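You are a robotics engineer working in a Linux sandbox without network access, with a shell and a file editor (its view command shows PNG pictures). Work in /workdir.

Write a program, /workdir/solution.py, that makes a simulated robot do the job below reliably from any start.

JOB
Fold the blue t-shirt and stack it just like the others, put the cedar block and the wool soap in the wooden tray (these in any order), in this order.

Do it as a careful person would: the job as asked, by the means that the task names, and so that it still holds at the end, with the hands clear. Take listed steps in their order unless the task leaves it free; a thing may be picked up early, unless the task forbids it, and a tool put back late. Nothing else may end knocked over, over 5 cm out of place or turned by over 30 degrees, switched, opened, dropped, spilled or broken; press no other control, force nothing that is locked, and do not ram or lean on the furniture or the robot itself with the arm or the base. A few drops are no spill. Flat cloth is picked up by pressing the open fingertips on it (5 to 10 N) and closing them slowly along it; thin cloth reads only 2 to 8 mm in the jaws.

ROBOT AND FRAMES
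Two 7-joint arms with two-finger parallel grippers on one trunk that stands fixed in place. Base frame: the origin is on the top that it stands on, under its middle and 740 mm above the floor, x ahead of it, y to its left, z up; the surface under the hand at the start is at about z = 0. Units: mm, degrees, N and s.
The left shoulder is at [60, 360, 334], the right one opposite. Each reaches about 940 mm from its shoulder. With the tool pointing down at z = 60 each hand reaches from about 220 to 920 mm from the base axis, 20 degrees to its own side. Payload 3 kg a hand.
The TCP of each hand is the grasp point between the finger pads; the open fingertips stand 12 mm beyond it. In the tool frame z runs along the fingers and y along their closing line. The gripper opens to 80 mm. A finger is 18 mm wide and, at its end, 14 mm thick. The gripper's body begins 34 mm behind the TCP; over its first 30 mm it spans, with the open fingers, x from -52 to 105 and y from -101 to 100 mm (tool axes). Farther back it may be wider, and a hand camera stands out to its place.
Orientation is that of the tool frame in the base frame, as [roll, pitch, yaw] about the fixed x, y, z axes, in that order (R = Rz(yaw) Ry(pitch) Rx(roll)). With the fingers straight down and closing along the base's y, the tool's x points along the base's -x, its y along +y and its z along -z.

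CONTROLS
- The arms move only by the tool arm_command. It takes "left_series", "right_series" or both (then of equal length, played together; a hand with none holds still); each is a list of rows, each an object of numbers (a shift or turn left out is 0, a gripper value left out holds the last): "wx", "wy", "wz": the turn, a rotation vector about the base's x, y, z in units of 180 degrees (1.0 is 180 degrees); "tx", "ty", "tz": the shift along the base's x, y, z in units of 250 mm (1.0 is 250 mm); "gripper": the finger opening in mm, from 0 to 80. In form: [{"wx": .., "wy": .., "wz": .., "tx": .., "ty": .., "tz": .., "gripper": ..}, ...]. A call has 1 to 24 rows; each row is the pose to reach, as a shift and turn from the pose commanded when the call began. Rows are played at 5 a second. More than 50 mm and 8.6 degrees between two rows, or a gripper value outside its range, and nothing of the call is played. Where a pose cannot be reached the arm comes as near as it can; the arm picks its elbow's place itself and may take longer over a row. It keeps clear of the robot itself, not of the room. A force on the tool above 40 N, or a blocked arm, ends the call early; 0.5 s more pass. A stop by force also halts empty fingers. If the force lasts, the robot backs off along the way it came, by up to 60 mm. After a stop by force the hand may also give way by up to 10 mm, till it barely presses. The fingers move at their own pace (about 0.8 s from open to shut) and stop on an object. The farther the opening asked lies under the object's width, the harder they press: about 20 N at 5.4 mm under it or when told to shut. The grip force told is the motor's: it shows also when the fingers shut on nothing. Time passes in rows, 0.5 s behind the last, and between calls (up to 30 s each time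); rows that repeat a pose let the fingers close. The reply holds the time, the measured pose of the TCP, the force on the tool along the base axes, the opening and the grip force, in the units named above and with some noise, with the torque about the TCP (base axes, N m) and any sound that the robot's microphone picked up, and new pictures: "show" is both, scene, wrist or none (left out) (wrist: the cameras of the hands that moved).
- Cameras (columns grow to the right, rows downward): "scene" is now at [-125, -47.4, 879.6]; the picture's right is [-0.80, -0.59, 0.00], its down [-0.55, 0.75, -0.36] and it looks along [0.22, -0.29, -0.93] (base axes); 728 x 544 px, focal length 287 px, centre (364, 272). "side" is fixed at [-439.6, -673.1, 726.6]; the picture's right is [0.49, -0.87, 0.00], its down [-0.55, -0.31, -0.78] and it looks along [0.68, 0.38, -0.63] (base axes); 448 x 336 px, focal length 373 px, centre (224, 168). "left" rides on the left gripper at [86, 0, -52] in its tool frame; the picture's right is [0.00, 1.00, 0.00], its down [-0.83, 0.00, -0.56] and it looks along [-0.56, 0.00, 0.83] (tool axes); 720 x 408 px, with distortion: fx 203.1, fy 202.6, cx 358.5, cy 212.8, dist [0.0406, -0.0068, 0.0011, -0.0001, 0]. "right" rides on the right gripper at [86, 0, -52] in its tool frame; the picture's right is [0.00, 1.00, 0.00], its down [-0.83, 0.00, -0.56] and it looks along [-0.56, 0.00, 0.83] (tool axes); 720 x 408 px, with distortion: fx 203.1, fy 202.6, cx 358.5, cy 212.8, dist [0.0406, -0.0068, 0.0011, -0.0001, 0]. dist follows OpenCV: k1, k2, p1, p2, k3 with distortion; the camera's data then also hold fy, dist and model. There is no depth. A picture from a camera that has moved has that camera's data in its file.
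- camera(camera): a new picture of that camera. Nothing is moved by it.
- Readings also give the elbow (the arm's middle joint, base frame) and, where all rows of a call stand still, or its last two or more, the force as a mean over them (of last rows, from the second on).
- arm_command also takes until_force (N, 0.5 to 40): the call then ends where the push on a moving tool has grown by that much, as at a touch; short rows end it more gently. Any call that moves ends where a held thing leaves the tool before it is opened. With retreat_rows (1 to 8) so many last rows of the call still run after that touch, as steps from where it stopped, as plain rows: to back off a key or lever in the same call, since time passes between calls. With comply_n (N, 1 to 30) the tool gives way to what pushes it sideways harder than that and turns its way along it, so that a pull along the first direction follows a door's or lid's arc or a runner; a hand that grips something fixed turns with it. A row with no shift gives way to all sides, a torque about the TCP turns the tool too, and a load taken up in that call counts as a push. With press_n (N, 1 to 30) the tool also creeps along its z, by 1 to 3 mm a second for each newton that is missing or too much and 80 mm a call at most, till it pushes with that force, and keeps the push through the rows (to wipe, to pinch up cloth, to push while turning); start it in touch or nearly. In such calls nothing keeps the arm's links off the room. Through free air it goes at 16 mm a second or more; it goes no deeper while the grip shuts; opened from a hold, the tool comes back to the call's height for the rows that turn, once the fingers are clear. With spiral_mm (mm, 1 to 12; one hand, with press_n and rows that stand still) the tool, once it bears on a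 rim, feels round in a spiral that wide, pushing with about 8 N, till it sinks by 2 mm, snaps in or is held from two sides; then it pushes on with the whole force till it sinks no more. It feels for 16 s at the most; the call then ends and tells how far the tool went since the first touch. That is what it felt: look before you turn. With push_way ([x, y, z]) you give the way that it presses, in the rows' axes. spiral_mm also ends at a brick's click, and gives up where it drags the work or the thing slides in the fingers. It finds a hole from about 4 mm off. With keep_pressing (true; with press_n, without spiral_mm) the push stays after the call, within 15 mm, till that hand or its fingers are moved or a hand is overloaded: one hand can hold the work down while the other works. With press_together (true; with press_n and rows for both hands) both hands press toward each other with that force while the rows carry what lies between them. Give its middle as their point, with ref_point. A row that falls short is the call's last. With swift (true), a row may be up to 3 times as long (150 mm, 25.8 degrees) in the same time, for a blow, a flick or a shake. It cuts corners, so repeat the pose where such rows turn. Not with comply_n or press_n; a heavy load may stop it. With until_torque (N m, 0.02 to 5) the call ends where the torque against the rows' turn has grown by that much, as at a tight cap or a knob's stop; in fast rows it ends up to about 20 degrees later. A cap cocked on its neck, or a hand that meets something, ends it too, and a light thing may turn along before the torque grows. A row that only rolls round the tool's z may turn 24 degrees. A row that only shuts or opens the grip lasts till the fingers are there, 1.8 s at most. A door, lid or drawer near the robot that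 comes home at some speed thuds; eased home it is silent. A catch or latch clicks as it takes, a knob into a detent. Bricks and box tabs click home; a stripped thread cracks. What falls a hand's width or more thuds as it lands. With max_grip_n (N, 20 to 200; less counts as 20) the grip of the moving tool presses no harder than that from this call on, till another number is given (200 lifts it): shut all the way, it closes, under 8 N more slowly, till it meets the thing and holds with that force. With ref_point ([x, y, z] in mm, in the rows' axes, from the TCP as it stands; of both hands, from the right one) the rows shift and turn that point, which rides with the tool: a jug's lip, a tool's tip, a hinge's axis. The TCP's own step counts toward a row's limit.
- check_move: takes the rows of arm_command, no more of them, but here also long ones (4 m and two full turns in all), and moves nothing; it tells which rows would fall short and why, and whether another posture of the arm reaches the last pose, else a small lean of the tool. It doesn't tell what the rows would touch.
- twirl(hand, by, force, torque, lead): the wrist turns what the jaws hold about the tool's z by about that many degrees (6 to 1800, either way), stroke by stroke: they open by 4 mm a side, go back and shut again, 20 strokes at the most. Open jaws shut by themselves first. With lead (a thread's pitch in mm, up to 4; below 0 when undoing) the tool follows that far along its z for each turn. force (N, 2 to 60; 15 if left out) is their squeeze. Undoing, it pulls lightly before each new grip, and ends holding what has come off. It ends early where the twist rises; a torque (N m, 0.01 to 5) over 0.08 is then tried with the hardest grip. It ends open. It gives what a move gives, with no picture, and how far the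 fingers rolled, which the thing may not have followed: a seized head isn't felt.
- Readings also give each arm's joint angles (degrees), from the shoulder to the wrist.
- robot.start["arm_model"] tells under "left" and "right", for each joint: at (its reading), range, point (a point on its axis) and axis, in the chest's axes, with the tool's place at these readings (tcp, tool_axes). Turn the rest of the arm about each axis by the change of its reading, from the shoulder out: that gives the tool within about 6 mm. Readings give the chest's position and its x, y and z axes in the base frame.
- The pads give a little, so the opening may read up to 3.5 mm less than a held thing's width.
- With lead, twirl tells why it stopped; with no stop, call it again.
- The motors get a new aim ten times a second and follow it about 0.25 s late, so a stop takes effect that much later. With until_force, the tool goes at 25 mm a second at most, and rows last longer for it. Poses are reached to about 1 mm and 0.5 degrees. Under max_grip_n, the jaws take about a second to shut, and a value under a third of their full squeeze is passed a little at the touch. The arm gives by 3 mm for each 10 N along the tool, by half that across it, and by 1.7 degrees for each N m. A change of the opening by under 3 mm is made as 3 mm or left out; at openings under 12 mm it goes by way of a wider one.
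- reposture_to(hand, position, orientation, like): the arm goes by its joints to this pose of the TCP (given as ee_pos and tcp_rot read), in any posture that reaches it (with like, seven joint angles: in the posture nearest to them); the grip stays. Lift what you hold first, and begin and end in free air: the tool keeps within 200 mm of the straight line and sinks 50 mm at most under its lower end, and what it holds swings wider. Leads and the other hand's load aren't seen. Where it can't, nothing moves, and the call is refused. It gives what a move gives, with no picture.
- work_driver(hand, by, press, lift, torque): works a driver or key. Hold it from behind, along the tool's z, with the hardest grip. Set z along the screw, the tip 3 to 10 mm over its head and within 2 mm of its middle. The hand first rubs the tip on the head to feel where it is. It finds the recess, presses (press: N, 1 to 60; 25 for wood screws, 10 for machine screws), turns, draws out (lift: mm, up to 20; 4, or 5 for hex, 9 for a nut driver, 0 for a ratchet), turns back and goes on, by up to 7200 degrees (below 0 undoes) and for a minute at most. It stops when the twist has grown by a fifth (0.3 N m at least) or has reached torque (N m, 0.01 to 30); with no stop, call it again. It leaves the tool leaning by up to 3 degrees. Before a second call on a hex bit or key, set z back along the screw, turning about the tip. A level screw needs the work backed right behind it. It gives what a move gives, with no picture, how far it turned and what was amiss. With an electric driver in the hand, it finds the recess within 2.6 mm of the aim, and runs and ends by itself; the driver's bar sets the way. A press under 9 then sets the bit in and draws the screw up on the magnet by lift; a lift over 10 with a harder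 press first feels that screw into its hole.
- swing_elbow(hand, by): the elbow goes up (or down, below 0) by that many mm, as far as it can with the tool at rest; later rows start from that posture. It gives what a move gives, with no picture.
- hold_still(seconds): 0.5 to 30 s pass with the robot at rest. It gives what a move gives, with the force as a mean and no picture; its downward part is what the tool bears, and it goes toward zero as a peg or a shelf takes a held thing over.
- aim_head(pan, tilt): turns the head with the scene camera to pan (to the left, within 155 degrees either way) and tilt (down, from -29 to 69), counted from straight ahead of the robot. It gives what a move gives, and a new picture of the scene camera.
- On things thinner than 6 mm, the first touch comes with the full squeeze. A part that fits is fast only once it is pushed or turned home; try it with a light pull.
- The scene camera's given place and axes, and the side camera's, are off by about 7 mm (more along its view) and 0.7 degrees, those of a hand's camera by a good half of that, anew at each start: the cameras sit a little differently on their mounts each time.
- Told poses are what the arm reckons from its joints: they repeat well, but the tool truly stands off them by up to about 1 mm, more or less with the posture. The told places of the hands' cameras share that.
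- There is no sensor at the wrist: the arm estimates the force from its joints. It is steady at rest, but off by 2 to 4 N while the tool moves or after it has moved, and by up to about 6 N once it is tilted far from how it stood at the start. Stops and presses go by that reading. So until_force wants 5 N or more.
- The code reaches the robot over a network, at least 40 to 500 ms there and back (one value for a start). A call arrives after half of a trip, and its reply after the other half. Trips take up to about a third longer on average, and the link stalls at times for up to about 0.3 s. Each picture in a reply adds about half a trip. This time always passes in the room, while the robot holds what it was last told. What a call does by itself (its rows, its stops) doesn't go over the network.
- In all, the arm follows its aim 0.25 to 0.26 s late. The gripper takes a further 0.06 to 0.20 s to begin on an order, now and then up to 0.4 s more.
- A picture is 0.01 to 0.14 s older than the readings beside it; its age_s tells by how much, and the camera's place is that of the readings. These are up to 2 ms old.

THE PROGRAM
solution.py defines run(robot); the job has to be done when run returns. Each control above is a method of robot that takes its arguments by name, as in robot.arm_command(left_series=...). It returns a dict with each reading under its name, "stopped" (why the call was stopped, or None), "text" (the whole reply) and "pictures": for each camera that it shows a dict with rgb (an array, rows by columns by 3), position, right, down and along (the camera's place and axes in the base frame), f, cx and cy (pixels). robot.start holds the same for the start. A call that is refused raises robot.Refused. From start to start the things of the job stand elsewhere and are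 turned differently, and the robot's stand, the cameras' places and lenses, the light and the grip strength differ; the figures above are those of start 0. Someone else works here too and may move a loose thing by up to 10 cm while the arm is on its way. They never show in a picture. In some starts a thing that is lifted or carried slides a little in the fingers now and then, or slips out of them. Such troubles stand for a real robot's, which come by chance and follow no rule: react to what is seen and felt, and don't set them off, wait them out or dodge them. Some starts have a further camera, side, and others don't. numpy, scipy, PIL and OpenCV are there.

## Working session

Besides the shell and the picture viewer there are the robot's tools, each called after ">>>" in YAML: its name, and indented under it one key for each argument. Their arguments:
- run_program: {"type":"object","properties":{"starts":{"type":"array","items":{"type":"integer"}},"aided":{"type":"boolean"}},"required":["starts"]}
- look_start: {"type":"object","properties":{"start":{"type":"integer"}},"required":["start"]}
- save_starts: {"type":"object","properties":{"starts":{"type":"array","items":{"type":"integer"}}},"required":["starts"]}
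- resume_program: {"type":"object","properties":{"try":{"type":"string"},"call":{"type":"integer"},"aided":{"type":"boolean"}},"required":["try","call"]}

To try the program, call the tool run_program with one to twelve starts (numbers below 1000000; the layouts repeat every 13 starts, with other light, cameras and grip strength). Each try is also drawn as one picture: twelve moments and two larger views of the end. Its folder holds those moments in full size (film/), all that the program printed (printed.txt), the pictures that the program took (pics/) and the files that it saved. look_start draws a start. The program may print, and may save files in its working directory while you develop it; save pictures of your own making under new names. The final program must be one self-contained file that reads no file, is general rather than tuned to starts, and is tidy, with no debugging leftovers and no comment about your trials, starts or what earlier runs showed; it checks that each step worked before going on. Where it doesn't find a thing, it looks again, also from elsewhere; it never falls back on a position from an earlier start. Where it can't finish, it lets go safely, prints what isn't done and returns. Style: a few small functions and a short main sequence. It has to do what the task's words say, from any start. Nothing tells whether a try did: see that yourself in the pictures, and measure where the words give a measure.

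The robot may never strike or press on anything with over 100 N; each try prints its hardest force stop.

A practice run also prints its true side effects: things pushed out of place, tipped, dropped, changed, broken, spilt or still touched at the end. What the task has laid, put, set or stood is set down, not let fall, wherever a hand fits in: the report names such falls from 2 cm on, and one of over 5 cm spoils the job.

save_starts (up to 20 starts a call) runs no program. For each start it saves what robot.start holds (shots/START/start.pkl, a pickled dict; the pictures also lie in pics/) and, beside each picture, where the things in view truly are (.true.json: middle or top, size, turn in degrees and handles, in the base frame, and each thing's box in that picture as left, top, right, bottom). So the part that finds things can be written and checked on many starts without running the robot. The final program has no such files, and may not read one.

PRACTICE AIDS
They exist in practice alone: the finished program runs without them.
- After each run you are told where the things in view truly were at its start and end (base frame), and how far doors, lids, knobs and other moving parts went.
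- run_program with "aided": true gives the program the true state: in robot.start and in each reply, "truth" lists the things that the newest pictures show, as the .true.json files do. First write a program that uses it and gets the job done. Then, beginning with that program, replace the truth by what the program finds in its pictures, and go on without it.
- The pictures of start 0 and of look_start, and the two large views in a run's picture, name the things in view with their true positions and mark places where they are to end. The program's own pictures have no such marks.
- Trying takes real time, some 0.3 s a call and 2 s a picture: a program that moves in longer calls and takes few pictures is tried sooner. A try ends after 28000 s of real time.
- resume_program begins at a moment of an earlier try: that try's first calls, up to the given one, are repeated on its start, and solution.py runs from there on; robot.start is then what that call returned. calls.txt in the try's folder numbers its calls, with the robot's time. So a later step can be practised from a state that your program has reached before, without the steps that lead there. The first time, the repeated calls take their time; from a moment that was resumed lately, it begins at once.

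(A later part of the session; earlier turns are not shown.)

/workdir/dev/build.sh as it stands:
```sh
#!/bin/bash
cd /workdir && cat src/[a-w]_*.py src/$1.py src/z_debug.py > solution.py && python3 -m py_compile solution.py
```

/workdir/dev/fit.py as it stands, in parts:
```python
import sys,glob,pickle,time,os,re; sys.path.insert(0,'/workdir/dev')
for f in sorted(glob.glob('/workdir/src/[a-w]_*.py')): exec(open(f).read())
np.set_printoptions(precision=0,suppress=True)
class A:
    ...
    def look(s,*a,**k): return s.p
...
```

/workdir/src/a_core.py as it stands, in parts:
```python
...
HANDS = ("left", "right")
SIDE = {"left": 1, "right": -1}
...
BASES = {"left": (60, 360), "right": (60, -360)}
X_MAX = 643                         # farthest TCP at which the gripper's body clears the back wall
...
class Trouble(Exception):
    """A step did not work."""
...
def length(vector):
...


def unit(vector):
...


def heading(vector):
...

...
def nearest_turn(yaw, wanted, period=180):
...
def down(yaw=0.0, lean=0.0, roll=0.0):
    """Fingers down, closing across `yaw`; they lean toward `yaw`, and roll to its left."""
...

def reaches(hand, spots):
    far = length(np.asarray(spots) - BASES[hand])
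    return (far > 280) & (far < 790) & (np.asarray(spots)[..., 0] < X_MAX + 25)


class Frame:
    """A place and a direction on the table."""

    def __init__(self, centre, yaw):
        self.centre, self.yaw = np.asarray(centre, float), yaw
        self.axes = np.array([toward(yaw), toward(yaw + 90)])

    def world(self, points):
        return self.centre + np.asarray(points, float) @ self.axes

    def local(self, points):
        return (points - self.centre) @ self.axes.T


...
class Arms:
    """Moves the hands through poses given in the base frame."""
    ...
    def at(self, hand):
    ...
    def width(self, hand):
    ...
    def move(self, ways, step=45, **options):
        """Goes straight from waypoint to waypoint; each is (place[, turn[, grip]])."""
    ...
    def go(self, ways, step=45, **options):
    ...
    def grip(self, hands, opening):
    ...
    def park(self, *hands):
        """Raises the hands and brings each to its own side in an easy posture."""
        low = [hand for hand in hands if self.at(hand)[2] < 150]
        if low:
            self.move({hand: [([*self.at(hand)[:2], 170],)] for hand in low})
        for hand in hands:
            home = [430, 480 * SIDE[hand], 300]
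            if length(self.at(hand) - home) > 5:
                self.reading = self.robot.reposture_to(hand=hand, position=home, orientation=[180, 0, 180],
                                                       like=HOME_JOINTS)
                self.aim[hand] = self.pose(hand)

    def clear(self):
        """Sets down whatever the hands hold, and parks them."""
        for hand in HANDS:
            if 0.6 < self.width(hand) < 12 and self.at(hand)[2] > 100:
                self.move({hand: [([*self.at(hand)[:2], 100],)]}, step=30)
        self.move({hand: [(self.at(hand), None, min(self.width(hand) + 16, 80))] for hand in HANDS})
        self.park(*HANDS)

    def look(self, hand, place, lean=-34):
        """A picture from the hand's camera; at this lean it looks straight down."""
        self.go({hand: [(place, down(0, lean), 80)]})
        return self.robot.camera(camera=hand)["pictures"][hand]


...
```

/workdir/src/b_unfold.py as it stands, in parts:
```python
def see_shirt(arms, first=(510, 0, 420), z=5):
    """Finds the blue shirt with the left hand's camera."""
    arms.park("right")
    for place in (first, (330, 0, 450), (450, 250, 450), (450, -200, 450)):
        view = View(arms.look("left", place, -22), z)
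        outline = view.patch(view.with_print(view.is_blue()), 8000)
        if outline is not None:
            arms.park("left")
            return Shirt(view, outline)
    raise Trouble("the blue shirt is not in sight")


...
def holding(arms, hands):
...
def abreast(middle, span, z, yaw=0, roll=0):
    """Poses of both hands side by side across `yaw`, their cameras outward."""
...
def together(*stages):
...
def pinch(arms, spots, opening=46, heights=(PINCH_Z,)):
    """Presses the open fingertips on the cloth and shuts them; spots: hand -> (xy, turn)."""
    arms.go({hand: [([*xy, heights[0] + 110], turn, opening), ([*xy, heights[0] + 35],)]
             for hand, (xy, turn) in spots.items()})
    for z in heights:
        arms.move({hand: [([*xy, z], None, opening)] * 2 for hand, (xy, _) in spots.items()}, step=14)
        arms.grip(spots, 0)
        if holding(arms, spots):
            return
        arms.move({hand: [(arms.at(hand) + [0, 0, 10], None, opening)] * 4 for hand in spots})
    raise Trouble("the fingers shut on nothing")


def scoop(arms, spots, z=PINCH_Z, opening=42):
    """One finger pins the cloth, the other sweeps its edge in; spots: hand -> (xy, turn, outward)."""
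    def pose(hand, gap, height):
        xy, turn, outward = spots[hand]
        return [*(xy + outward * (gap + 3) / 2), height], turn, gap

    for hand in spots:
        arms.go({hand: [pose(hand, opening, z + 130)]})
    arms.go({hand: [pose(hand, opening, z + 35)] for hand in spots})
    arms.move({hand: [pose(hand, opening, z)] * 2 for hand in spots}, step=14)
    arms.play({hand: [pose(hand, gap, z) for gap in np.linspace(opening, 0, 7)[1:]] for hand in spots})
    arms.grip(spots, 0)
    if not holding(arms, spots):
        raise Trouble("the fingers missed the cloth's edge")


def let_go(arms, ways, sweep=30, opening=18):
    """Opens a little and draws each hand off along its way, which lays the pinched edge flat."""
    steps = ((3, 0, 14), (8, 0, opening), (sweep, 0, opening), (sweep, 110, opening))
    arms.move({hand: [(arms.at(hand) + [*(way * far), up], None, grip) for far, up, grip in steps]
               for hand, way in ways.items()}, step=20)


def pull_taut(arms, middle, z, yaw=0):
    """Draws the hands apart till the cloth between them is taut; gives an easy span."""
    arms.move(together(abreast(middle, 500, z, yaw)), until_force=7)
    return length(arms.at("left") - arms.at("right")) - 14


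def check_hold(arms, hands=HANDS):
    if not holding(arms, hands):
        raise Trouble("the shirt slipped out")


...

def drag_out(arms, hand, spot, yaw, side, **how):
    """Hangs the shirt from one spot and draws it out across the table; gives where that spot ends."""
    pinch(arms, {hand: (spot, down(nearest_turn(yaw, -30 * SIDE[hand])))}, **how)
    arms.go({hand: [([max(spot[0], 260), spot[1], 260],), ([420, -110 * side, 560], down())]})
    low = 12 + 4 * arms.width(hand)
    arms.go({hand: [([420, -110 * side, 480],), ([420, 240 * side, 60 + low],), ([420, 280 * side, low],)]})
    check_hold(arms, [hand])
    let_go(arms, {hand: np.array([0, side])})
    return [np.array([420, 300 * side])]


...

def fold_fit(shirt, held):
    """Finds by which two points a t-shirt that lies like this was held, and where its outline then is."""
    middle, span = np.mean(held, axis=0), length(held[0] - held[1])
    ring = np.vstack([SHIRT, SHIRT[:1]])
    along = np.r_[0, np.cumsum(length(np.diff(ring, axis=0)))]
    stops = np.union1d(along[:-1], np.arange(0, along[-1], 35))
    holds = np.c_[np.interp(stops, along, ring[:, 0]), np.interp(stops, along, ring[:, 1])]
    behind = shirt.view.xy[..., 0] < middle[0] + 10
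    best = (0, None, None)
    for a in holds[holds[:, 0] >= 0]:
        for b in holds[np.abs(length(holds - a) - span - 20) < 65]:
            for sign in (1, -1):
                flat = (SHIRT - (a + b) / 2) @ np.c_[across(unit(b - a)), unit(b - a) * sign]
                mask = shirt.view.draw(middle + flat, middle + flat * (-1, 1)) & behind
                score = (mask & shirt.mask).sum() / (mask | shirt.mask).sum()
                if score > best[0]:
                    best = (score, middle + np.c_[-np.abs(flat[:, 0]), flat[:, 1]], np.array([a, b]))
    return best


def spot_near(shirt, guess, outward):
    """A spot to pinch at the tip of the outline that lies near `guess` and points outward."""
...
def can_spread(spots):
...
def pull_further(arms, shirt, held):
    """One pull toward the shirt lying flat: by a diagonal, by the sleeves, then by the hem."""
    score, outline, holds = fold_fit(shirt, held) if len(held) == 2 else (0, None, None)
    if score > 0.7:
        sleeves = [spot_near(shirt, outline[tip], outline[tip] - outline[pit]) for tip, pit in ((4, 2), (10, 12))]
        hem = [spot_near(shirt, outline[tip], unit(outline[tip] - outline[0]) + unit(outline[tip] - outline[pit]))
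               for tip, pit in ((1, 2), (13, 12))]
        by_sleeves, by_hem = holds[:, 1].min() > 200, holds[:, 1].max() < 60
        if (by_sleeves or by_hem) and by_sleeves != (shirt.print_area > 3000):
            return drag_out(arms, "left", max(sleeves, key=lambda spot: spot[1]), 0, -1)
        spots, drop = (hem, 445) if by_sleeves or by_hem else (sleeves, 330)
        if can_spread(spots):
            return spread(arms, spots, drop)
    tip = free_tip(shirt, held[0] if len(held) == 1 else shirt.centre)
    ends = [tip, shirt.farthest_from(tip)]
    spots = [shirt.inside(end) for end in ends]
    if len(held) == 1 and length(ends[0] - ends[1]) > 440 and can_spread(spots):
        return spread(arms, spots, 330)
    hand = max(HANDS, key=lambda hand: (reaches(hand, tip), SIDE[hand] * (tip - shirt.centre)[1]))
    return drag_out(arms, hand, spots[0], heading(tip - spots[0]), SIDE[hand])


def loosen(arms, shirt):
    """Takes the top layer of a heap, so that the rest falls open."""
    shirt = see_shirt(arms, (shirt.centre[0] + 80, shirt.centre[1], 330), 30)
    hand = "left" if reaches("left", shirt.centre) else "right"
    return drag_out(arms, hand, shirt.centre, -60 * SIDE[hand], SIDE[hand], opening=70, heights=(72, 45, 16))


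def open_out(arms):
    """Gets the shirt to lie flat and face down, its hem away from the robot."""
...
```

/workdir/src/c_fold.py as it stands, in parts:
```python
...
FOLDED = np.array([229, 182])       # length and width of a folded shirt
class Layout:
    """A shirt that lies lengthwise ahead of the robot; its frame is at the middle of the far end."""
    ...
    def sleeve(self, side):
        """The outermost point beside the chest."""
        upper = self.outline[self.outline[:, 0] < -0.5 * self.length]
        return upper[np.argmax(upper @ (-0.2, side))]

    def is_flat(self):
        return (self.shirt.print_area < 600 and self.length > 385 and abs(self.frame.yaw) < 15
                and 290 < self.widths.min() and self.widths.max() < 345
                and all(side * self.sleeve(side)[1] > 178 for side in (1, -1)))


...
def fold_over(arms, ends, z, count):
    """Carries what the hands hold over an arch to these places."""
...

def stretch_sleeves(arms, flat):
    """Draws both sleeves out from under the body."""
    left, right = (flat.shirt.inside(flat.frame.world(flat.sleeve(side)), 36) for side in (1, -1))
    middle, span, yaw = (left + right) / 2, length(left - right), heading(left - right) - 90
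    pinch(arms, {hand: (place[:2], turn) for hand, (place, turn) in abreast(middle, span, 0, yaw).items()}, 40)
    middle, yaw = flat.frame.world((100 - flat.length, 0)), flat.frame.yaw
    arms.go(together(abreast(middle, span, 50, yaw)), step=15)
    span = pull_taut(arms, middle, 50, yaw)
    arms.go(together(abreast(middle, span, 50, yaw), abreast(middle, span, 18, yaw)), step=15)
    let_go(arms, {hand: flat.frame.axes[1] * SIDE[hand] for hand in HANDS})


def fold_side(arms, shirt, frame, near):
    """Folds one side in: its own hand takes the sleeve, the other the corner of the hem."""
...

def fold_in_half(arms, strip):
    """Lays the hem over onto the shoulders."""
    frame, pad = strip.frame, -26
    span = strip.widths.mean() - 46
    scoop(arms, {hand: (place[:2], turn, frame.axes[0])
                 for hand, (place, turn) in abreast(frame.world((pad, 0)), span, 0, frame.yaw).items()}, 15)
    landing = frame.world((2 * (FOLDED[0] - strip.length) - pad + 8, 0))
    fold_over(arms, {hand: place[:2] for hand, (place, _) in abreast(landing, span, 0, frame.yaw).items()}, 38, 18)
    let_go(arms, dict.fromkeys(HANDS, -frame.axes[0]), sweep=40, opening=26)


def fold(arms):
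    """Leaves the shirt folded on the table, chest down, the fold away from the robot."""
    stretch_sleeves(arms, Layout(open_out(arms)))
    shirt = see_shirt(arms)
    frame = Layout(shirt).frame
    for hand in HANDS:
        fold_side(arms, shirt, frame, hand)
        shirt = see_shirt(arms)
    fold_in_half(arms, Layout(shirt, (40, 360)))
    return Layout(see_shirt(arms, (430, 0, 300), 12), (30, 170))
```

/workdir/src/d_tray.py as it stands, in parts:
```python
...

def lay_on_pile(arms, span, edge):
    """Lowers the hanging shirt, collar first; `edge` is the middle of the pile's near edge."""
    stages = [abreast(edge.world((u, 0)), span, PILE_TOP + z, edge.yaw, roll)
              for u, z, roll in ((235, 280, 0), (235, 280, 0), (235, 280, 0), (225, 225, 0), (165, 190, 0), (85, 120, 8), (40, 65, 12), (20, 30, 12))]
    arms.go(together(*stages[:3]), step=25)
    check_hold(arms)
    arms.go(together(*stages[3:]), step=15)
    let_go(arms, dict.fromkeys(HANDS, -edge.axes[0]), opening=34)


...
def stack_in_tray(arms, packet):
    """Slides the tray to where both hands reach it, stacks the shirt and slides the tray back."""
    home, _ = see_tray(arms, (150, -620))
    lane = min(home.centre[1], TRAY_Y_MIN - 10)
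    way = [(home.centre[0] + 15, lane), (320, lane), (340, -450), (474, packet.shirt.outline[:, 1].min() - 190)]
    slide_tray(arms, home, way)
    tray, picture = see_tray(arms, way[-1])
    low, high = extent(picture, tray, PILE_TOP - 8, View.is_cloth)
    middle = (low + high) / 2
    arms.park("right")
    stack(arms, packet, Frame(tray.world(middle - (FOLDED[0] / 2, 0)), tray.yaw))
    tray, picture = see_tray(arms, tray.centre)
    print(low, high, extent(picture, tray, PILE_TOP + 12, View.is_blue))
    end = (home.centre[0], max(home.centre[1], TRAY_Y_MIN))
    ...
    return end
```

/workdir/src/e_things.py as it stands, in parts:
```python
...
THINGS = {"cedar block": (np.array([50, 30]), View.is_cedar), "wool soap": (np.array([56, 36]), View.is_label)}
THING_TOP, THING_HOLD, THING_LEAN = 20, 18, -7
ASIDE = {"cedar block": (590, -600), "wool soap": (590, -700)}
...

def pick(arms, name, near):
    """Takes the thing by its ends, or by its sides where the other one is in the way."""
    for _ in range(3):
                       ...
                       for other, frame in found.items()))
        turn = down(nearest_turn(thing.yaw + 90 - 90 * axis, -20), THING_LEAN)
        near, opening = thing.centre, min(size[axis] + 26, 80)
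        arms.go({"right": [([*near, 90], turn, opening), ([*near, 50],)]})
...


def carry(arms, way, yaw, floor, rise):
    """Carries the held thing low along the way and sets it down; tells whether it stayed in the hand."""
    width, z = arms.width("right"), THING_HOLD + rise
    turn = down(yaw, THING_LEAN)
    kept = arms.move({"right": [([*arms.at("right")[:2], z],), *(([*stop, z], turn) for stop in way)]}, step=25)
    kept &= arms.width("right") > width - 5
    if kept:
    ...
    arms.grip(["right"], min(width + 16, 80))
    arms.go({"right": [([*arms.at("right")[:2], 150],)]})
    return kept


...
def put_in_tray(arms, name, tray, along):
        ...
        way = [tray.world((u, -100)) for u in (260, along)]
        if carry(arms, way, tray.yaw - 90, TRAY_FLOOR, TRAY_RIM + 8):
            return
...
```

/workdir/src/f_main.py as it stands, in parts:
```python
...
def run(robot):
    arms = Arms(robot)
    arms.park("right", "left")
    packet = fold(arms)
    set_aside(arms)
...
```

```bash
cd /workdir; python3 - <<'EOF'
def sub(f,a,b):
    s=open(f).read(); assert a in s,(f,a); open(f,'w').write(s.replace(a,b))
def cut(f,a,b,new=''):
    s=open(f).read(); i=s.index(a); j=s.index(b,i); open(f,'w').write(s[:i]+new+s[j:])
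A,B,C,D,E='src/a_core.py','src/b_unfold.py','src/c_fold.py','src/d_tray.py','src/e_things.py'
cut(A,'        low = [hand for hand in hands if','        for hand in hands:\n            home','''        rises = {}
        for hand in hands:
            out = self.at(hand)[:2] - BASES[hand]
            if self.at(hand)[2] < 190:
                rises[hand] = [([*(BASES[hand] + unit(out) * max(length(out), 340)), 200],)]
        if rises:
            self.move(rises)
''')
sub(B,'''    arms.park("right")
    for place''','''    arms.park("right", "left")
    for place''')
sub(B,'''    arms.grip(spots, 0)
    if not holding(arms, spots):
        raise Trouble("the fingers missed''','''    if not holding(arms, spots):
        raise Trouble("the fingers missed''')
sub(B,'(sweep, 110, opening))','(sweep, 70, opening))')
sub(B,'arms.at("right")) - 14','arms.at("right")) * 0.95')
sub(B,'holds[:, 1].max() < 60','holds[:, 1].max() < 90')
cut(C,'def stretch_sleeves','def fold_in_half','''def fold_side(arms, shirt, flat, near):
    """Folds one side in: its own hand draws the sleeve out and over, the other takes the corner of the hem."""
    side, far = SIDE[near], HANDS[near == "left"]
    frame, mirror = flat.frame, np.array([1, side])
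    outline = frame.local(shirt.outline) * mirror
    upper = outline[outline[:, 0] < -flat.length / 2]
    pads = {near: upper[np.argmax(upper @ (-0.3, 1))] + (14, -22),
            far: np.array([-22, outline[np.abs(outline[:, 0] + 35) < 10, 1].max() - 24])}
    outward = frame.axes[1] * side
    scoop(arms, {hand: (frame.world(pad * mirror), down(frame.yaw), outward) for hand, pad in pads.items()})
    pads[near] = np.array([120 - flat.length, 210])
    arms.go({hand: [([*frame.world(pad * mirror), 20],)] for hand, pad in pads.items()}, step=15)
    fold_over(arms, {hand: frame.world((u, FOLDED[1] - v) * mirror) for hand, (u, v) in pads.items()}, 24, 14)
    let_go(arms, dict.fromkeys(HANDS, -outward), opening=26)
    arms.park(far, near)


''')
sub(C,'''    stretch_sleeves(arms, Layout(open_out(arms)))
    shirt = see_shirt(arms)
    frame = Layout(shirt).frame
''','''    shirt = open_out(arms)
    flat = Layout(shirt)
''')
sub(C,'fold_side(arms, shirt, frame, hand)','fold_side(arms, shirt, flat, hand)')
sub(D,'''    lay_on_pile(arms, span, edge)
    arms.park("left")''','''    lay_on_pile(arms, span, edge)
    arms.park("left", "right")''')
sub(D,'(474, packet','(488, packet')
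sub(E,'THING_TOP, THING_HOLD, THING_LEAN = 20, 18, -7','THING_TOP, THING_HOLD = 20, 18')
sub(E,'''        turn = down(nearest_turn(thing.yaw + 90 - 90 * axis, -20), THING_LEAN)
''','''        lean = np.interp(length(thing.centre - BASES["right"]), (200, 320), (-30, -7))
        turn = down(nearest_turn(thing.yaw + 90 - 90 * axis, -20), lean)
''')
sub(E,'''< 6:
                return
''','''< 6:
                return lean
''')
sub(E,'def carry(arms, way, yaw, floor, rise)','def carry(arms, way, turn, floor, rise)')
sub(E,'    turn = down(yaw, THING_LEAN)\n','')
sub(E,'''            pick(arms, name, near)
            if carry(arms, [place], 0, 0, 30):''','''            lean = pick(arms, name, near)
            if carry(arms, [place], down(0, lean), 0, 30):''')
sub(E,'''        pick(arms, name, near)
        way''','''        lean = pick(arms, name, near)
        way''')
sub(E,'way, tray.yaw - 90, TRAY','way, down(tray.yaw - 90, lean), TRAY')
sub(E,'''    arms.go({"right": [([*arms.at("right")[:2], 150],)]})
    return kept''','''    arms.go({"right": [([*arms.at("right")[:2], 130],)]})
    return kept''')
EOF
dev/build.sh x_all
```

```text
(no output)
```

>>> run_program:
  starts: [46,47,48,49,50,51]
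  aided: true

```text
start 46: the program ran to its end; ended at 390 s after 155 calls; force stops 0; side effects: market tray was pushed out of place; dyed tee is still touched; picture: runs/018_start46/film.png
truly, at the start (base frame, mm): blue tie-dyed t-shirt middle [172.0, -134.0, 32.0], its own corners (two of the hem, then the upper outer ends) [[251.0, -129.0, 1.0], [179.0, -139.0, 1.0], [123.0, -36.0, 1.0], [227.0, -211.0, 1.0]], the middle of its top edge [88.0, -112.0, 5.0], 21% lying open; cedar block middle [311.0, -452.0, 10.0], turned -83.0 degrees; wool soap middle [376.0, -474.0, 10.0], turned -95.0 degrees; folded teal t-shirt middle [114.0, -611.0, 37.0], turned -88.0 degrees; folded purple t-shirt middle [124.0, -608.0, 16.0], turned -89.0 degrees; wooden tray middle [119.0, -647.0, 11.0], turned -88.0 degrees
truly, at the end (base frame, mm): blue tie-dyed t-shirt middle [460.0, -242.0, 70.0], its own corners (two of the hem, then the upper outer ends) [[519.0, -179.0, 50.0], [503.0, -291.0, 51.0], [485.0, -208.0, 52.0], [506.0, -286.0, 62.0]], the middle of its top edge [595.0, -242.0, 49.0], 26% lying open; cedar block middle [589.0, -599.0, 10.0], turned -90.0 degrees; market tray top [487.0, -269.0, 6.0], turned -88.0 degrees; wool soap middle [591.0, -700.0, 10.0], turned -90.0 degrees; folded teal t-shirt middle [482.0, -233.0, 37.0], turned -87.0 degrees; wooden tray middle [487.0, -269.0, 11.0], turned -88.0 degrees; folded purple t-shirt middle [492.0, -230.0, 16.0], turned -88.0 degrees

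start 47: the program ran to its end; ended at 403 s after 178 calls; force stops 0; side effects: market tray was pushed out of place; dyed tee is still touched; picture: runs/018_start47/film.png
truly, at the start (base frame, mm): blue tie-dyed t-shirt middle [172.0, -134.0, 32.0], its own corners (two of the hem, then the upper outer ends) [[251.0, -129.0, 1.0], [179.0, -139.0, 1.0], [123.0, -36.0, 1.0], [227.0, -211.0, 1.0]], the middle of its top edge [88.0, -112.0, 5.0], 21% lying open; cedar block middle [303.0, -458.0, 10.0], turned -89.0 degrees; market tray top [123.0, -624.0, 6.0], turned -94.0 degrees; wool soap middle [360.0, -444.0, 10.0], turned -95.0 degrees
truly, at the end (base frame, mm): blue tie-dyed t-shirt middle [587.0, -298.0, 231.0], its own corners (two of the hem, then the upper outer ends) [[574.0, -242.0, 127.0], [563.0, -369.0, 152.0], [565.0, -305.0, 223.0], [596.0, -339.0, 196.0]], the middle of its top edge [618.0, -304.0, 100.0], 9% lying open; cedar block middle [595.0, -600.0, 10.0], turned -90.0 degrees; market tray top [487.0, -346.0, 6.0], turned -93.0 degrees; wool soap middle [601.0, -701.0, 10.0], turned -95.0 degrees; folded teal t-shirt middle [485.0, -310.0, 37.0], turned -93.0 degrees; folded purple t-shirt middle [492.0, -312.0, 16.0], turned -94.0 degrees; wooden tray middle [487.0, -346.0, 11.0], turned -93.0 degrees

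start 48: the program ran to its end; ended at 411 s after 166 calls; force stops 0; side effects: market tray was pushed out of place; dyed tee is still touched; picture: runs/018_start48/film.png
truly, at the start (base frame, mm): blue tie-dyed t-shirt middle [172.0, -134.0, 32.0], its own corners (two of the hem, then the upper outer ends) [[251.0, -129.0, 1.0], [179.0, -139.0, 1.0], [123.0, -36.0, 1.0], [227.0, -211.0, 1.0]], the middle of its top edge [88.0, -112.0, 5.0], 21% lying open; cedar block middle [289.0, -445.0, 10.0], turned -101.0 degrees; wool soap middle [377.0, -483.0, 10.0], turned -63.0 degrees; folded teal t-shirt middle [103.0, -596.0, 37.0], turned -90.0 degrees; folded purple t-shirt middle [111.0, -595.0, 16.0], turned -91.0 degrees
truly, at the end (base frame, mm): blue tie-dyed t-shirt middle [370.0, -30.0, 15.0], its own corners (two of the hem, then the upper outer ends) [[266.0, 16.0, 10.0], [274.0, -95.0, 29.0], [406.0, 3.0, 12.0], [370.0, -67.0, 22.0]], the middle of its top edge [254.0, -71.0, 2.0], 23% lying open; cedar block middle [591.0, -600.0, 10.0], turned -89.0 degrees; market tray top [487.0, -328.0, 6.0], turned -89.0 degrees; wool soap middle [592.0, -700.0, 10.0], turned -89.0 degrees; folded purple t-shirt middle [491.0, -290.0, 16.0], turned -90.0 degrees; folded teal t-shirt middle [483.0, -292.0, 37.0], turned -89.0 degrees; wooden tray middle [487.0, -328.0, 11.0], turned -89.0 degrees

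start 49: the program ran to its end; ended at 319 s after 131 calls; force stops 1, the hardest at 84 N; side effects: none; picture: runs/018_start49/film.png
truly, at the start (base frame, mm): blue tie-dyed t-shirt middle [172.0, -134.0, 32.0], its own corners (two of the hem, then the upper outer ends) [[251.0, -129.0, 1.0], [179.0, -139.0, 1.0], [123.0, -36.0, 1.0], [227.0, -211.0, 1.0]], the middle of its top edge [88.0, -112.0, 5.0], 21% lying open; cedar block middle [288.0, -447.0, 10.0], turned -100.0 degrees; market tray top [103.0, -644.0, 6.0], turned -90.0 degrees; wool soap middle [366.0, -478.0, 10.0], turned -71.0 degrees
truly, at the end (base frame, mm): blue tie-dyed t-shirt middle [436.0, -541.0, 28.0], its own corners (two of the hem, then the upper outer ends) [[446.0, -507.0, 63.0], [373.0, -613.0, 2.0], [384.0, -516.0, 1.0], [464.0, -563.0, 1.0]], the middle of its top edge [457.0, -458.0, 3.0], 20% lying open; cedar block middle [288.0, -447.0, 10.0], turned -100.0 degrees; market tray top [103.0, -644.0, 6.0], turned -90.0 degrees; wool soap middle [366.0, -478.0, 10.0], turned -71.0 degrees; folded teal t-shirt middle [100.0, -608.0, 37.0], turned -89.0 degrees

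start 50: the program ran to its end; ended at 251 s after 102 calls; force stops 1, the hardest at 40 N; side effects: none; picture: runs/018_start50/film.png
truly, at the start (base frame, mm): blue tie-dyed t-shirt middle [172.0, -134.0, 32.0], its own corners (two of the hem, then the upper outer ends) [[251.0, -129.0, 1.0], [179.0, -139.0, 1.0], [123.0, -36.0, 1.0], [227.0, -211.0, 1.0]], the middle of its top edge [88.0, -112.0, 5.0], 21% lying open; cedar block middle [296.0, -445.0, 10.0], turned -100.0 degrees; market tray top [120.0, -632.0, 6.0], turned -88.0 degrees; wool soap middle [378.0, -445.0, 10.0], turned -94.0 degrees
truly, at the end (base frame, mm): blue tie-dyed t-shirt middle [424.0, -3.0, 10.0], its own corners (two of the hem, then the upper outer ends) [[651.0, -8.0, 11.0], [637.0, -9.0, 15.0], [330.0, 56.0, 31.0], [329.0, -20.0, 19.0]], the middle of its top edge [228.0, 9.0, 2.0], 43% lying open; cedar block middle [296.0, -445.0, 10.0], turned -100.0 degrees; market tray top [120.0, -632.0, 6.0], turned -88.0 degrees; wool soap middle [378.0, -445.0, 10.0], turned -94.0 degrees

start 51: the program ran to its end; ended at 451 s after 180 calls; force stops 1, the hardest at 40 N; side effects: none; picture: runs/018_start51/film.png
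truly, at the start (base frame, mm): blue tie-dyed t-shirt middle [172.0, -134.0, 32.0], its own corners (two of the hem, then the upper outer ends) [[251.0, -129.0, 1.0], [179.0, -139.0, 1.0], [123.0, -36.0, 1.0], [227.0, -211.0, 1.0]], the middle of its top edge [88.0, -112.0, 5.0], 21% lying open; cedar block middle [301.0, -441.0, 10.0], turned -60.0 degrees; wool soap middle [382.0, -444.0, 10.0], turned -102.0 degrees
truly, at the end (base frame, mm): blue tie-dyed t-shirt middle [441.0, -8.0, 8.0], its own corners (two of the hem, then the upper outer ends) [[654.0, 55.0, 4.0], [649.0, -30.0, 27.0], [325.0, 40.0, 21.0], [341.0, -58.0, 12.0]], the middle of its top edge [244.0, -22.0, 2.0], 51% lying open; cedar block middle [301.0, -441.0, 10.0], turned -60.0 degrees; market tray top [128.0, -665.0, 6.0], turned -89.0 degrees; wool soap middle [382.0, -444.0, 10.0], turned -102.0 degrees
```

```bash
cd /workdir; cat > dev/errs.sh <<'EOF'
#!/bin/bash
for d in /workdir/runs/$1*; do echo == ${d##*start}; grep -B${2:-1} -E "TROUBLE|STOP|SHORT|Error|REFUSED" $d/log.txt | grep -v "^--" | grep -v "changed by as much" | grep -v "^> pull_taut" | cut -c1-230; done
EOF
chmod +x dev/errs.sh; dev/errs.sh 018; python3 dev/looks.py '018*' 4 13 3.6 9
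```

```text
== 46
    #81 207   l [345, -75, 186] w26.2 f[0, -1, -1] r [610, 30, 199] w25.6 f[-1, 0, 1]
    SHORT want [[610, 30, 200], [345, -75, 200]] [[14, 32, 25, 96, -16, 55, 40], [13, 10, 44, 133, -11, 40, 69]]
    #155 390   l [408, -168, 121] w7.5 f[0, 0, 1] r [406, -306, 112] w7.3 f[1, -1, 0]
    SHORT want [[382, -168, 78], [386, -308, 78]] [[45, 29, 13, 115, -27, 30, -10], [43, -5, -35, 172, 5, -1, -89]]
< TROUBLE stack a move was cut short: out of reach
== 47
    #95 226   l [368, -85, 135] w26.3 f[0, 0, 2] r [613, 13, 166] w26.3 f[-2, 0, -1]
    SHORT want [[612, 13, 200], [368, -85, 200]] [[14, 34, 23, 99, -16, 51, 40], [88, 20, -32, 128, 18, 36, 47]]
> carry  ((590,-600)) R 0 30 
    #135 312  STOP(stopped in row 14 (right hand): the held thing left the tool; the commanded pose is now the measured one) r [535, -573, 48] w0.0 f[-4, 0, 0]
    SHORT want [[590, -600, 48]] [[-22, 32, 0, 118, -10, 49, -15]]
    #156 341   r [590, -700, 48] w56.2 f[-4, 2, 1]
    #178 403   l [586, -227, 328] w6.7 f[0, -2, 0] r [592, -377, 327] w7.8 f[-3, 3, 0]
    SHORT want [[600, -238, 328], [592, -378, 328]] [[40, 56, 20, 36, -14, 87, -41], [6, -2, -8, 122, 4, 60, -92]]
< TROUBLE stack a move was cut short: out of reach
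== 48
    #95 238   l [356, -82, 161] w26.0 f[-1, -1, 0] r [614, 16, 164] w26.4 f[-2, 0, 1]
    SHORT want [[615, 15, 200], [356, -81, 200]] [[15, 34, 22, 98, -16, 51, 39], [14, 16, 41, 130, -17, 39, 73]]
    #166 411   l [432, 31, 20] w7.1 f[2, 0, 7] r [434, -110, 18] w0.0 f[-1, 0, 0]
< TROUBLE scoop the fingers missed the cloth's edge
< TROUBLE stack the fingers missed the cloth's edge
== 49
    #63 152  STOP(stopped in row 2 (right hand): the held thing left the tool; the commanded pose is now the measured one) l [400, 174, 495] w4.2 f[0, -1, -2] r [400, -174, 494] w0.0 f[-1, 0, 0]
    #64 154   l [195, 166, 494] w4.2 f[0, 1, 0] r [195, -166, 495] w0.0 f[0, 1, 0]
< TROUBLE spread the shirt slipped out
    #65 157   l [196, 164, 213] w4.2 f[-1, 0, 0]
    SHORT want [[195, 166, 100]] [[-1, -99, 68, 174, 68, 101, -85]]
> pinch  {right:([510, -802],R)} 
    #86 202  STOP(stopped in row 10 (right hand): the force on the tool passed its limit at 84 N (the readings are from after th) r [505, -764, 142] w46.4 f[0, 0, 1]
    SHORT want [[510, -802, 49]] [[-29, 25, -14, 116, 8, 41, 4]]
< TROUBLE pinch a move was cut short: stopped in row 10 (right hand): the force on the tool passed its limit at 84 N (the readings are from after the stop); the commanded pose is now the measured one
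< TROUBLE drag_out a move was cut short: stopped in row 10 (right hand): the force on the tool passed its limit at 84 N (the readings are from after the stop); the commanded pose is now the measured one
    #93 217   l [484, -253, 321] w79.4 f[1, 1, 0]
    SHORT want [[509, -564, 330]] [[46, 64, 28, 21, -12, 106, 58]]
< TROUBLE see_shirt a move was cut short: out of reach
< TROUBLE loosen a move was cut short: out of reach
    #99 233   l [485, -252, 320] w79.4 f[0, 1, -1]
    SHORT want [[509, -564, 330]] [[45, 63, 27, 23, -11, 105, 58]]
< TROUBLE see_shirt a move was cut short: out of reach
< TROUBLE loosen a move was cut short: out of reach
    #105 251   l [485, -252, 320] w79.4 f[1, 1, -1]
    SHORT want [[509, -563, 330]] [[44, 61, 27, 26, -10, 104, 58]]
< TROUBLE see_shirt a move was cut short: out of reach
< TROUBLE loosen a move was cut short: out of reach
    #111 268   l [485, -252, 320] w79.4 f[-1, 1, -1]
    SHORT want [[509, -564, 330]] [[44, 62, 27, 25, -11, 104, 58]]
< TROUBLE see_shirt a move was cut short: out of reach
< TROUBLE loosen a move was cut short: out of reach
    #117 284   l [485, -250, 321] w79.4 f[-1, 1, -1]
    SHORT want [[509, -565, 330]] [[46, 65, 28, 19, -12, 107, 58]]
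< TROUBLE see_shirt a move was cut short: out of reach
< TROUBLE loosen a move was cut short: out of reach
    #123 302   l [485, -251, 320] w79.4 f[0, 0, 0]
    SHORT want [[509, -564, 330]] [[42, 59, 30, 31, -12, 102, 59]]
< TROUBLE see_shirt a move was cut short: out of reach
< TROUBLE loosen a move was cut short: out of reach
    #129 318   l [485, -252, 321] w79.4 f[0, 1, -1]
    SHORT want [[508, -564, 330]] [[44, 62, 28, 25, -11, 104, 58]]
< TROUBLE see_shirt a move was cut short: out of reach
< TROUBLE loosen a move was cut short: out of reach
    #130 319   l [484, -252, 320] w79.4 f[0, 1, 0] r [430, -480, 300] w78.3 f[-2, -1, 0]
    #131 reposture_to REFUSED it found no way there; nothing moved
== 50
    #101 247   l [649, 26, 146] w41.8 f[-1, 1, -1]
    #102 251  STOP(stopped in row 11 (left hand): the force on the tool passed its limit at 40 N (the readings are from after the) r [641, -68, 147] w41.8 f[0, -2, 0]
    SHORT want [[644, -64, 145]] [[-14, 40, 45, 104, -31, 48, -42]]
< TROUBLE scoop a move was cut short: stopped in row 11 (left hand): the force on the tool passed its limit at 40 N (the readings are from after the stop) (hand on the other arm); the commanded pose is now the measured one
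< TROUBLE fold_in_half a move was cut short: stopped in row 11 (left hand): the force on the tool passed its limit at 40 N (the readings are from after the stop) (hand on the other arm); the commanded pose is now the measured one
< TROUBLE fold a move was cut short: stopped in row 11 (left hand): the force on the tool passed its limit at 40 N (the readings are from after the stop) (hand on the other arm); the commanded pose is now the measured one
== 51
    #49 129  STOP(stopped in row 2 (left hand): the held thing left the tool; the commanded pose is now the measured one) l [400, 249, 379] w0.0 f[0, 0, 0] r [400, -250, 380] w4.3 f[0, 2, -2]
    #50 130   l [310, 237, 380] w0.0 f[1, 2, 1] r [310, -237, 380] w4.3 f[0, 0, -1]
< TROUBLE spread the shirt slipped out
    #159 401   l [353, -71, 170] w26.5 f[1, 1, 0] r [611, 18, 201] w25.9 f[1, 0, -2]
    SHORT want [[611, 18, 200], [354, -71, 200]] [[13, 31, 25, 98, -16, 55, 42], [13, 13, 42, 132, -14, 39, 68]]
    #179 448   l [650, 77, 145] w42.1 f[-2, 0, 2]
    #180 451  STOP(stopped in row 12 (right hand): the force on the tool passed its limit at 40 N (the readings are from after th) r [649, -61, 151] w41.6 f[-2, -1, -3]
    SHORT want [[660, -47, 145]] [[7, 33, 22, 102, -11, 46, -59]]
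< TROUBLE scoop a move was cut short: stopped in row 12 (right hand): the force on the tool passed its limit at 40 N (the readings are from after the stop); the commanded pose is now the measured one
< TROUBLE fold_in_half a move was cut short: stopped in row 12 (right hand): the force on the tool passed its limit at 40 N (the readings are from after the stop); the commanded pose is now the measured one
< TROUBLE fold a move was cut short: stopped in row 12 (right hand): the force on the tool passed its limit at 40 N (the readings are from after the stop); the commanded pose is now the measured one
```

View /workdir/pics/t.png

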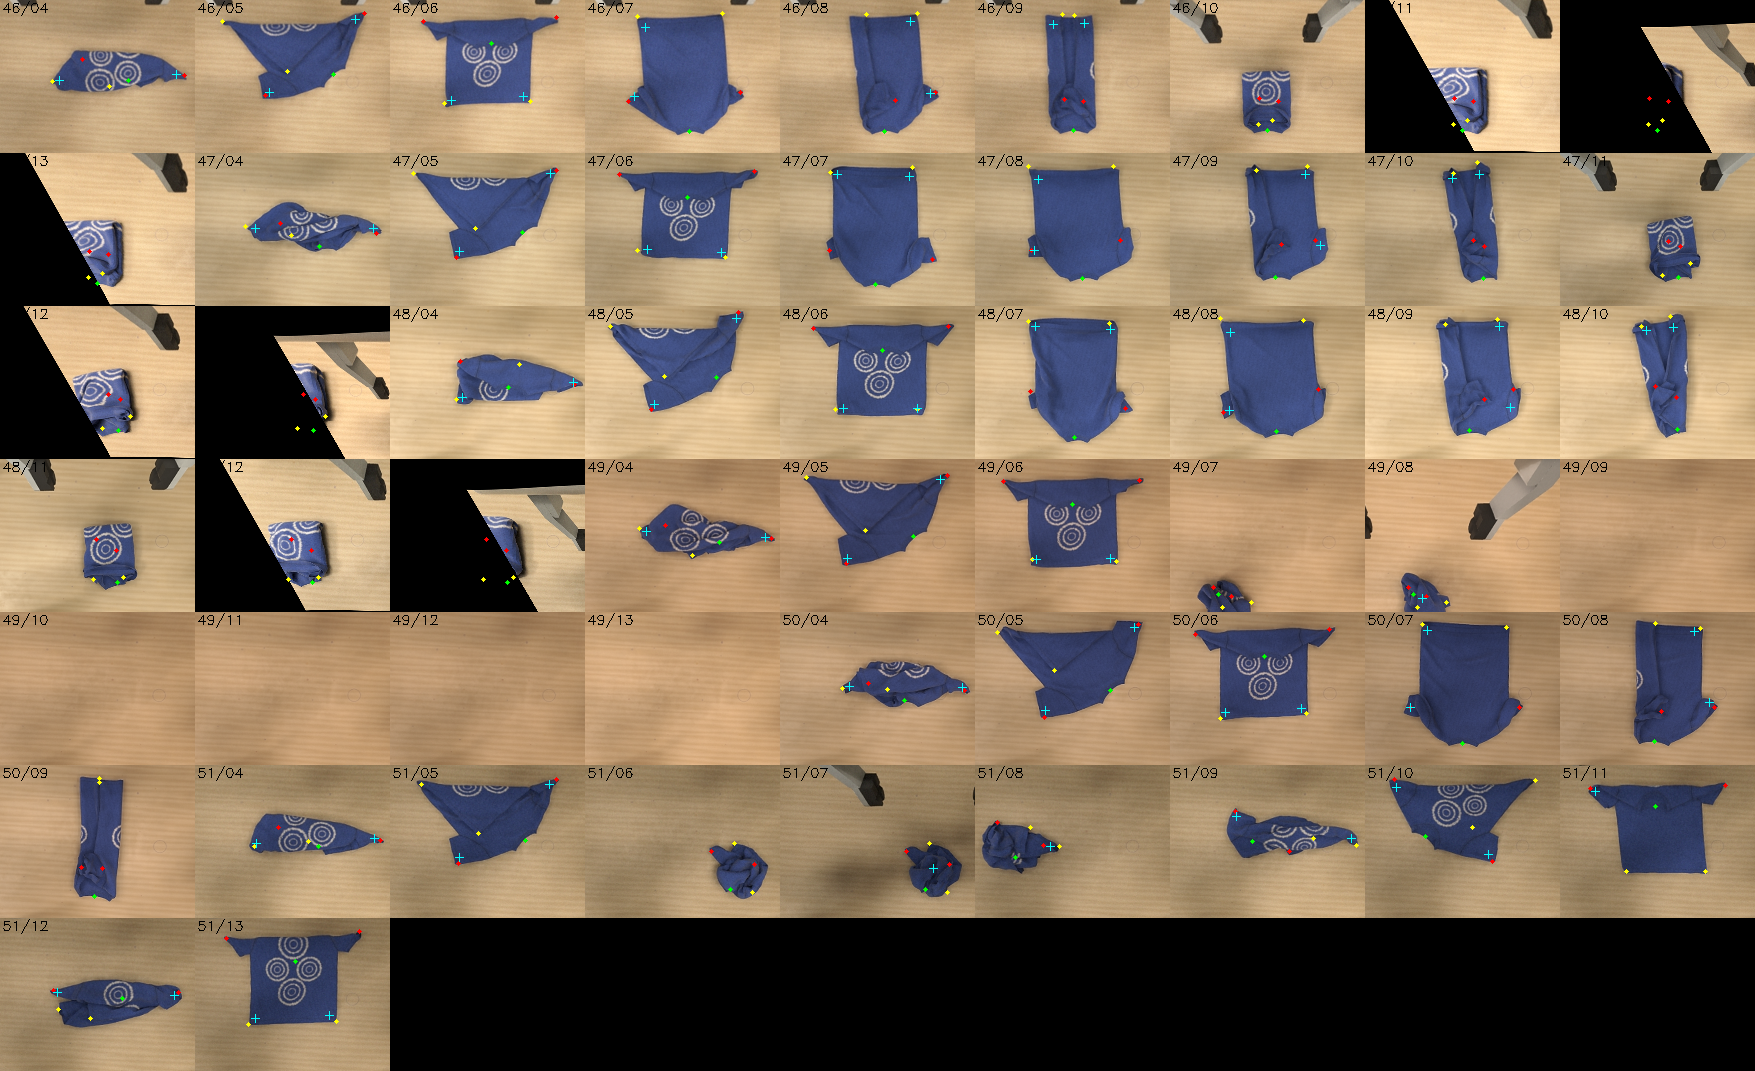

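```bash
cd /workdir; grep -h -A1 -E "^> spread" runs/018_start4[678]/log.txt | grep "> spread" | head -0; for s in 46 47 48 50; do grep -E "^> spread|^< pull_taut" runs/018_start$s/log.txt | tr '\n' ' '; echo; done; cat > dev/ed.py <<'EOF'
def sub(f,a,b):
    s=open(f).read(); assert s.count(a)==1,(f,a,s.count(a)); open(f,'w').write(s.replace(a,b))
def cut(f,a,b,new=''):
    s=open(f).read(); i=s.index(a); j=s.index(b,i) if b else len(s); open(f,'w').write(s[:i]+new+s[j:])
A,B,C,D,E,F=['/workdir/src/'+n+'.py' for n in 'a_core b_unfold c_fold d_tray e_things f_main'.split()]
EOF
python3 - <<'EOF'
exec(open('dev/ed.py').read())
cut(A,'def reaches','class Frame','''def reaches(hand, spots):
    far = length(np.asarray(spots) - BASES[hand])
    x, y = np.moveaxis(spots, -1, 0)
    return (far > 275) & (far < 790) & (x > 140) & (x < X_MAX + 25) & (np.abs(y) < 650)


''')
cut(A,'    def clear(self','    def look(self','''    def clear(self):
        """Sets down whatever the hands hold, and parks them."""
        for hand in HANDS:
            if self.width(hand) < 12 and self.at(hand)[2] > 100:
                self.move({hand: [([max(self.at(hand)[0], 400), self.at(hand)[1], 100],)]}, step=30)
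        self.move({hand: [(self.at(hand), None, min(self.width(hand) + 30, 80))] for hand in HANDS})
        self.park(*HANDS)

''')
sub(A,'if self.at(hand)[2] < 190:','if self.at(hand)[2] < 150:')
sub(A,'340)), 200],)]','340)), 160],)]')
cut(B,'def let_go','def check_hold','''def let_go(arms, ways, sweep=30, opening=18):
    """Opens a little and draws each hand off along its way, which lays the pinched edge flat."""
    steps = ((3, 0, 10), (8, 0, opening - 4), (sweep, 0, opening - 4), (sweep, 70, opening - 4))
    arms.move({hand: [(arms.at(hand) + [*(way * far), up], None, min(arms.width(hand) + gap, 80))
                      for far, up, gap in steps] for hand, way in ways.items()}, step=20)


''')
cut(B,'def drag_out','def fold_fit','''def trail(arms, hand, side):
    """Hangs the shirt from the hand and draws it out across the table; gives where the held spot ends."""
    x, y, z = arms.at(hand)
    arms.go({hand: [([max(x, 260), y, max(z, 260)],), ([420, -110 * side, 560], down())]})
    low = 12 + 4 * min(arms.width(hand), 12)
    arms.go({hand: [([420, -110 * side, 480],), ([420, 240 * side, 60 + low],), ([420, 280 * side, low],)]})
    check_hold(arms, [hand])
    let_go(arms, {hand: np.array([0, side])})
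    return [np.array([420, 300 * side])]


def drag_out(arms, hand, spot, yaw, side, **how):
    pinch(arms, {hand: (spot, down(nearest_turn(yaw, -30 * SIDE[hand])))}, **how)
    return trail(arms, hand, side)


def spread(arms, spots, widest, drop):
    """Lifts the shirt by two spots, pulls it taut and lays it down away from the robot; gives where they end."""
    right, left = sorted(spots, key=lambda spot: spot[1])
    middle, span, yaw = (left + right) / 2, length(left - right), heading(left - right) - 90
    pinch(arms, {hand: (place[:2], turn) for hand, (place, turn) in abreast(middle, span, 0, yaw).items()})
    top, span = drop + 50, min(span - 15, widest - 40)
    arms.move(together(abreast(middle, span, 120, yaw), abreast((400, 0), span, top)))
    if holding(arms, HANDS) and not arms.move(together(abreast((400, 0), widest, top)), until_force=6):
        widest = length(arms.at("left") - arms.at("right")) - 14
    for hand, other in (HANDS, HANDS[::-1]):
        if holding(arms, [hand]) and not holding(arms, [other]):
            arms.park(other)
            return trail(arms, hand, SIDE[hand])
    start = (625 - drop, 0)
    arms.go(together(abreast((400, 0), widest, top), abreast(start, widest, top), abreast(start, widest, top)))
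    check_hold(arms)
    arms.go(together(abreast(start, widest, drop), abreast((555, 0), widest, 65), abreast((600, 0), widest, 20)), step=STEP[0])
    let_go(arms, dict.fromkeys(HANDS, np.array([1, 0])))
    return [np.array([620, side * widest / 2]) for side in (1, -1)]


STEP = [35]
''')
sub(B,'''        spots, drop = (hem, 445) if by_sleeves or by_hem else (sleeves, 330)
        if can_spread(spots):
            return spread(arms, spots, drop)''','''        if (by_sleeves or by_hem) and can_spread(hem):
            return spread(arms, hem, length(hem[0] - hem[1]) + 28, 435)
        if can_spread(sleeves):
            return spread(arms, sleeves, 462, 330)''')
sub(B,'return spread(arms, spots, 330)','return spread(arms, spots, 482, 330)')
sub(B,'''    shirt = see_shirt(arms, (shirt.centre[0] + 80, shirt.centre[1], 330), 30)
''','''    shirt = see_shirt(arms, (min(shirt.centre[0] + 80, 500), max(shirt.centre[1], -200), 330), 30)
''')
sub(C,'''self.widths.max() < 345
                and all(side * self.sleeve(side)[1] > 178 for side in (1, -1)))''','self.widths.max() < 345)')
sub(C,'upper @ (-0.2, side)','upper @ (-0.3, side)')
cut(C,'def fold_side','def fold_in_half','''def draw_sleeve(arms, flat, hand):
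    """Draws a sleeve out from under the body by its upper corner."""
    frame, mirror = flat.frame, np.array([1, SIDE[hand]])
    tip = flat.sleeve(SIDE[hand]) * mirror
    pad = np.array([tip[0] + 8, max(tip[1] - 22, 150)])
    scoop(arms, {hand: (frame.world(pad * mirror), down(frame.yaw), frame.axes[1] * SIDE[hand])}, opening=36)
    goal = frame.world(np.array([113 - flat.length, 226]) * mirror)
    arms.go({hand: [(arms.at(hand) + [0, 0, 14],), ([*goal, 30],), ([*goal, 17],)]}, step=12)
    let_go(arms, {hand: frame.axes[1] * SIDE[hand]}, sweep=20)


def fold_side(arms, shirt, flat, near):
    """Folds one side in: its own hand takes the sleeve, the other the corner of the hem."""
    side, far = SIDE[near], HANDS[near == "left"]
    frame, mirror = flat.frame, np.array([1, side])
    outline = frame.local(shirt.outline) * mirror
    upper = outline[outline[:, 0] < -flat.length / 2]
    row = upper[np.argmax(upper @ (-0.3, 1)), 0] + 20
    pads = {hand: np.array([u, outline[np.abs(outline[:, 0] - u) < 6, 1].max() - 24])
            for hand, u in ((near, row), (far, -22))}
    outward = frame.axes[1] * side
    scoop(arms, {hand: (frame.world(pad * mirror), down(frame.yaw), outward) for hand, pad in pads.items()})
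    fold_over(arms, {hand: frame.world((u, FOLDED[1] - v) * mirror) for hand, (u, v) in pads.items()}, 24, 14)
    let_go(arms, dict.fromkeys(HANDS, -outward), opening=26)
    arms.park(far, near)


''')
sub(C,'    span = strip.widths.mean() - 46\n','    span = 138\n')
sub(B,'''        return [*(xy + outward * (gap + 3) / 2), height], turn, gap
''','''        x, y = xy + outward * (gap + 3) / 2
        return [min(x, X_MAX), y, height], turn, gap
''')
EOF
cat > src/x_sleeve.py <<'EOF'

TRACED = "pinch scoop drag_out trail spread fold_fit loosen draw_sleeve fold_side fold_in_half"
def run(robot):
    arms = Arms(robot)
    arms.park("right", "left")
    shirt = open_out(arms)
    for k in range(3):
        for hand in HANDS:
            try:
                draw_sleeve(arms, Layout(shirt), hand)
            except Trouble:
                arms.clear()
            shirt = see_shirt(arms)
        flat = Layout(shirt)
        if k == 2: break
        hem = [spot_near(shirt, flat.frame.world((0, 160 * s)), (1, s)) for s in (1, -1)]
        STEP[0] = (49, 15)[k]
        spread(arms, hem, length(hem[0] - hem[1]) + 28, 435)
        shirt = see_shirt(arms)
    for hand in HANDS:
        fold_side(arms, shirt, flat, hand)
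        shirt = see_shirt(arms)
    fold_in_half(arms, Layout(shirt, (40, 360)))
    Layout(see_shirt(arms, (430, 0, 300), 12), (30, 170))
EOF
dev/build.sh x_sleeve
```

```text
> spread  ([410, 135],[431, -286]) 330  < pull_taut 475 > spread  ([369, 82],[629, -230]) 330  < pull_taut 450 > spread  ([353, -130],[339, 130]) 445  < pull_taut 281 
> spread  ([428, 134],[428, -294]) 330  < pull_taut 475 > spread  ([344, 99],[625, -226]) 330  < pull_taut 468 > spread  ([353, 125],[341, -140]) 445  < pull_taut 293 > spread  ([624, 143],[614, -117]) 445  < pull_taut 286 
> spread  ([371, 88],[425, -311]) 330  < pull_taut 475 > spread  ([655, -194],[344, 101]) 330  < pull_taut 475 > spread  ([332, 122],[332, -146]) 445  < pull_taut 285 > spread  ([616, -139],[628, 134]) 445  < pull_taut 290 
> spread  ([433, 100],[429, -306]) 330  < pull_taut 475 > spread  ([344, 95],[643, -223]) 330  < pull_taut 475 > spread  ([351, -122],[337, 150]) 445  < pull_taut 293 
```

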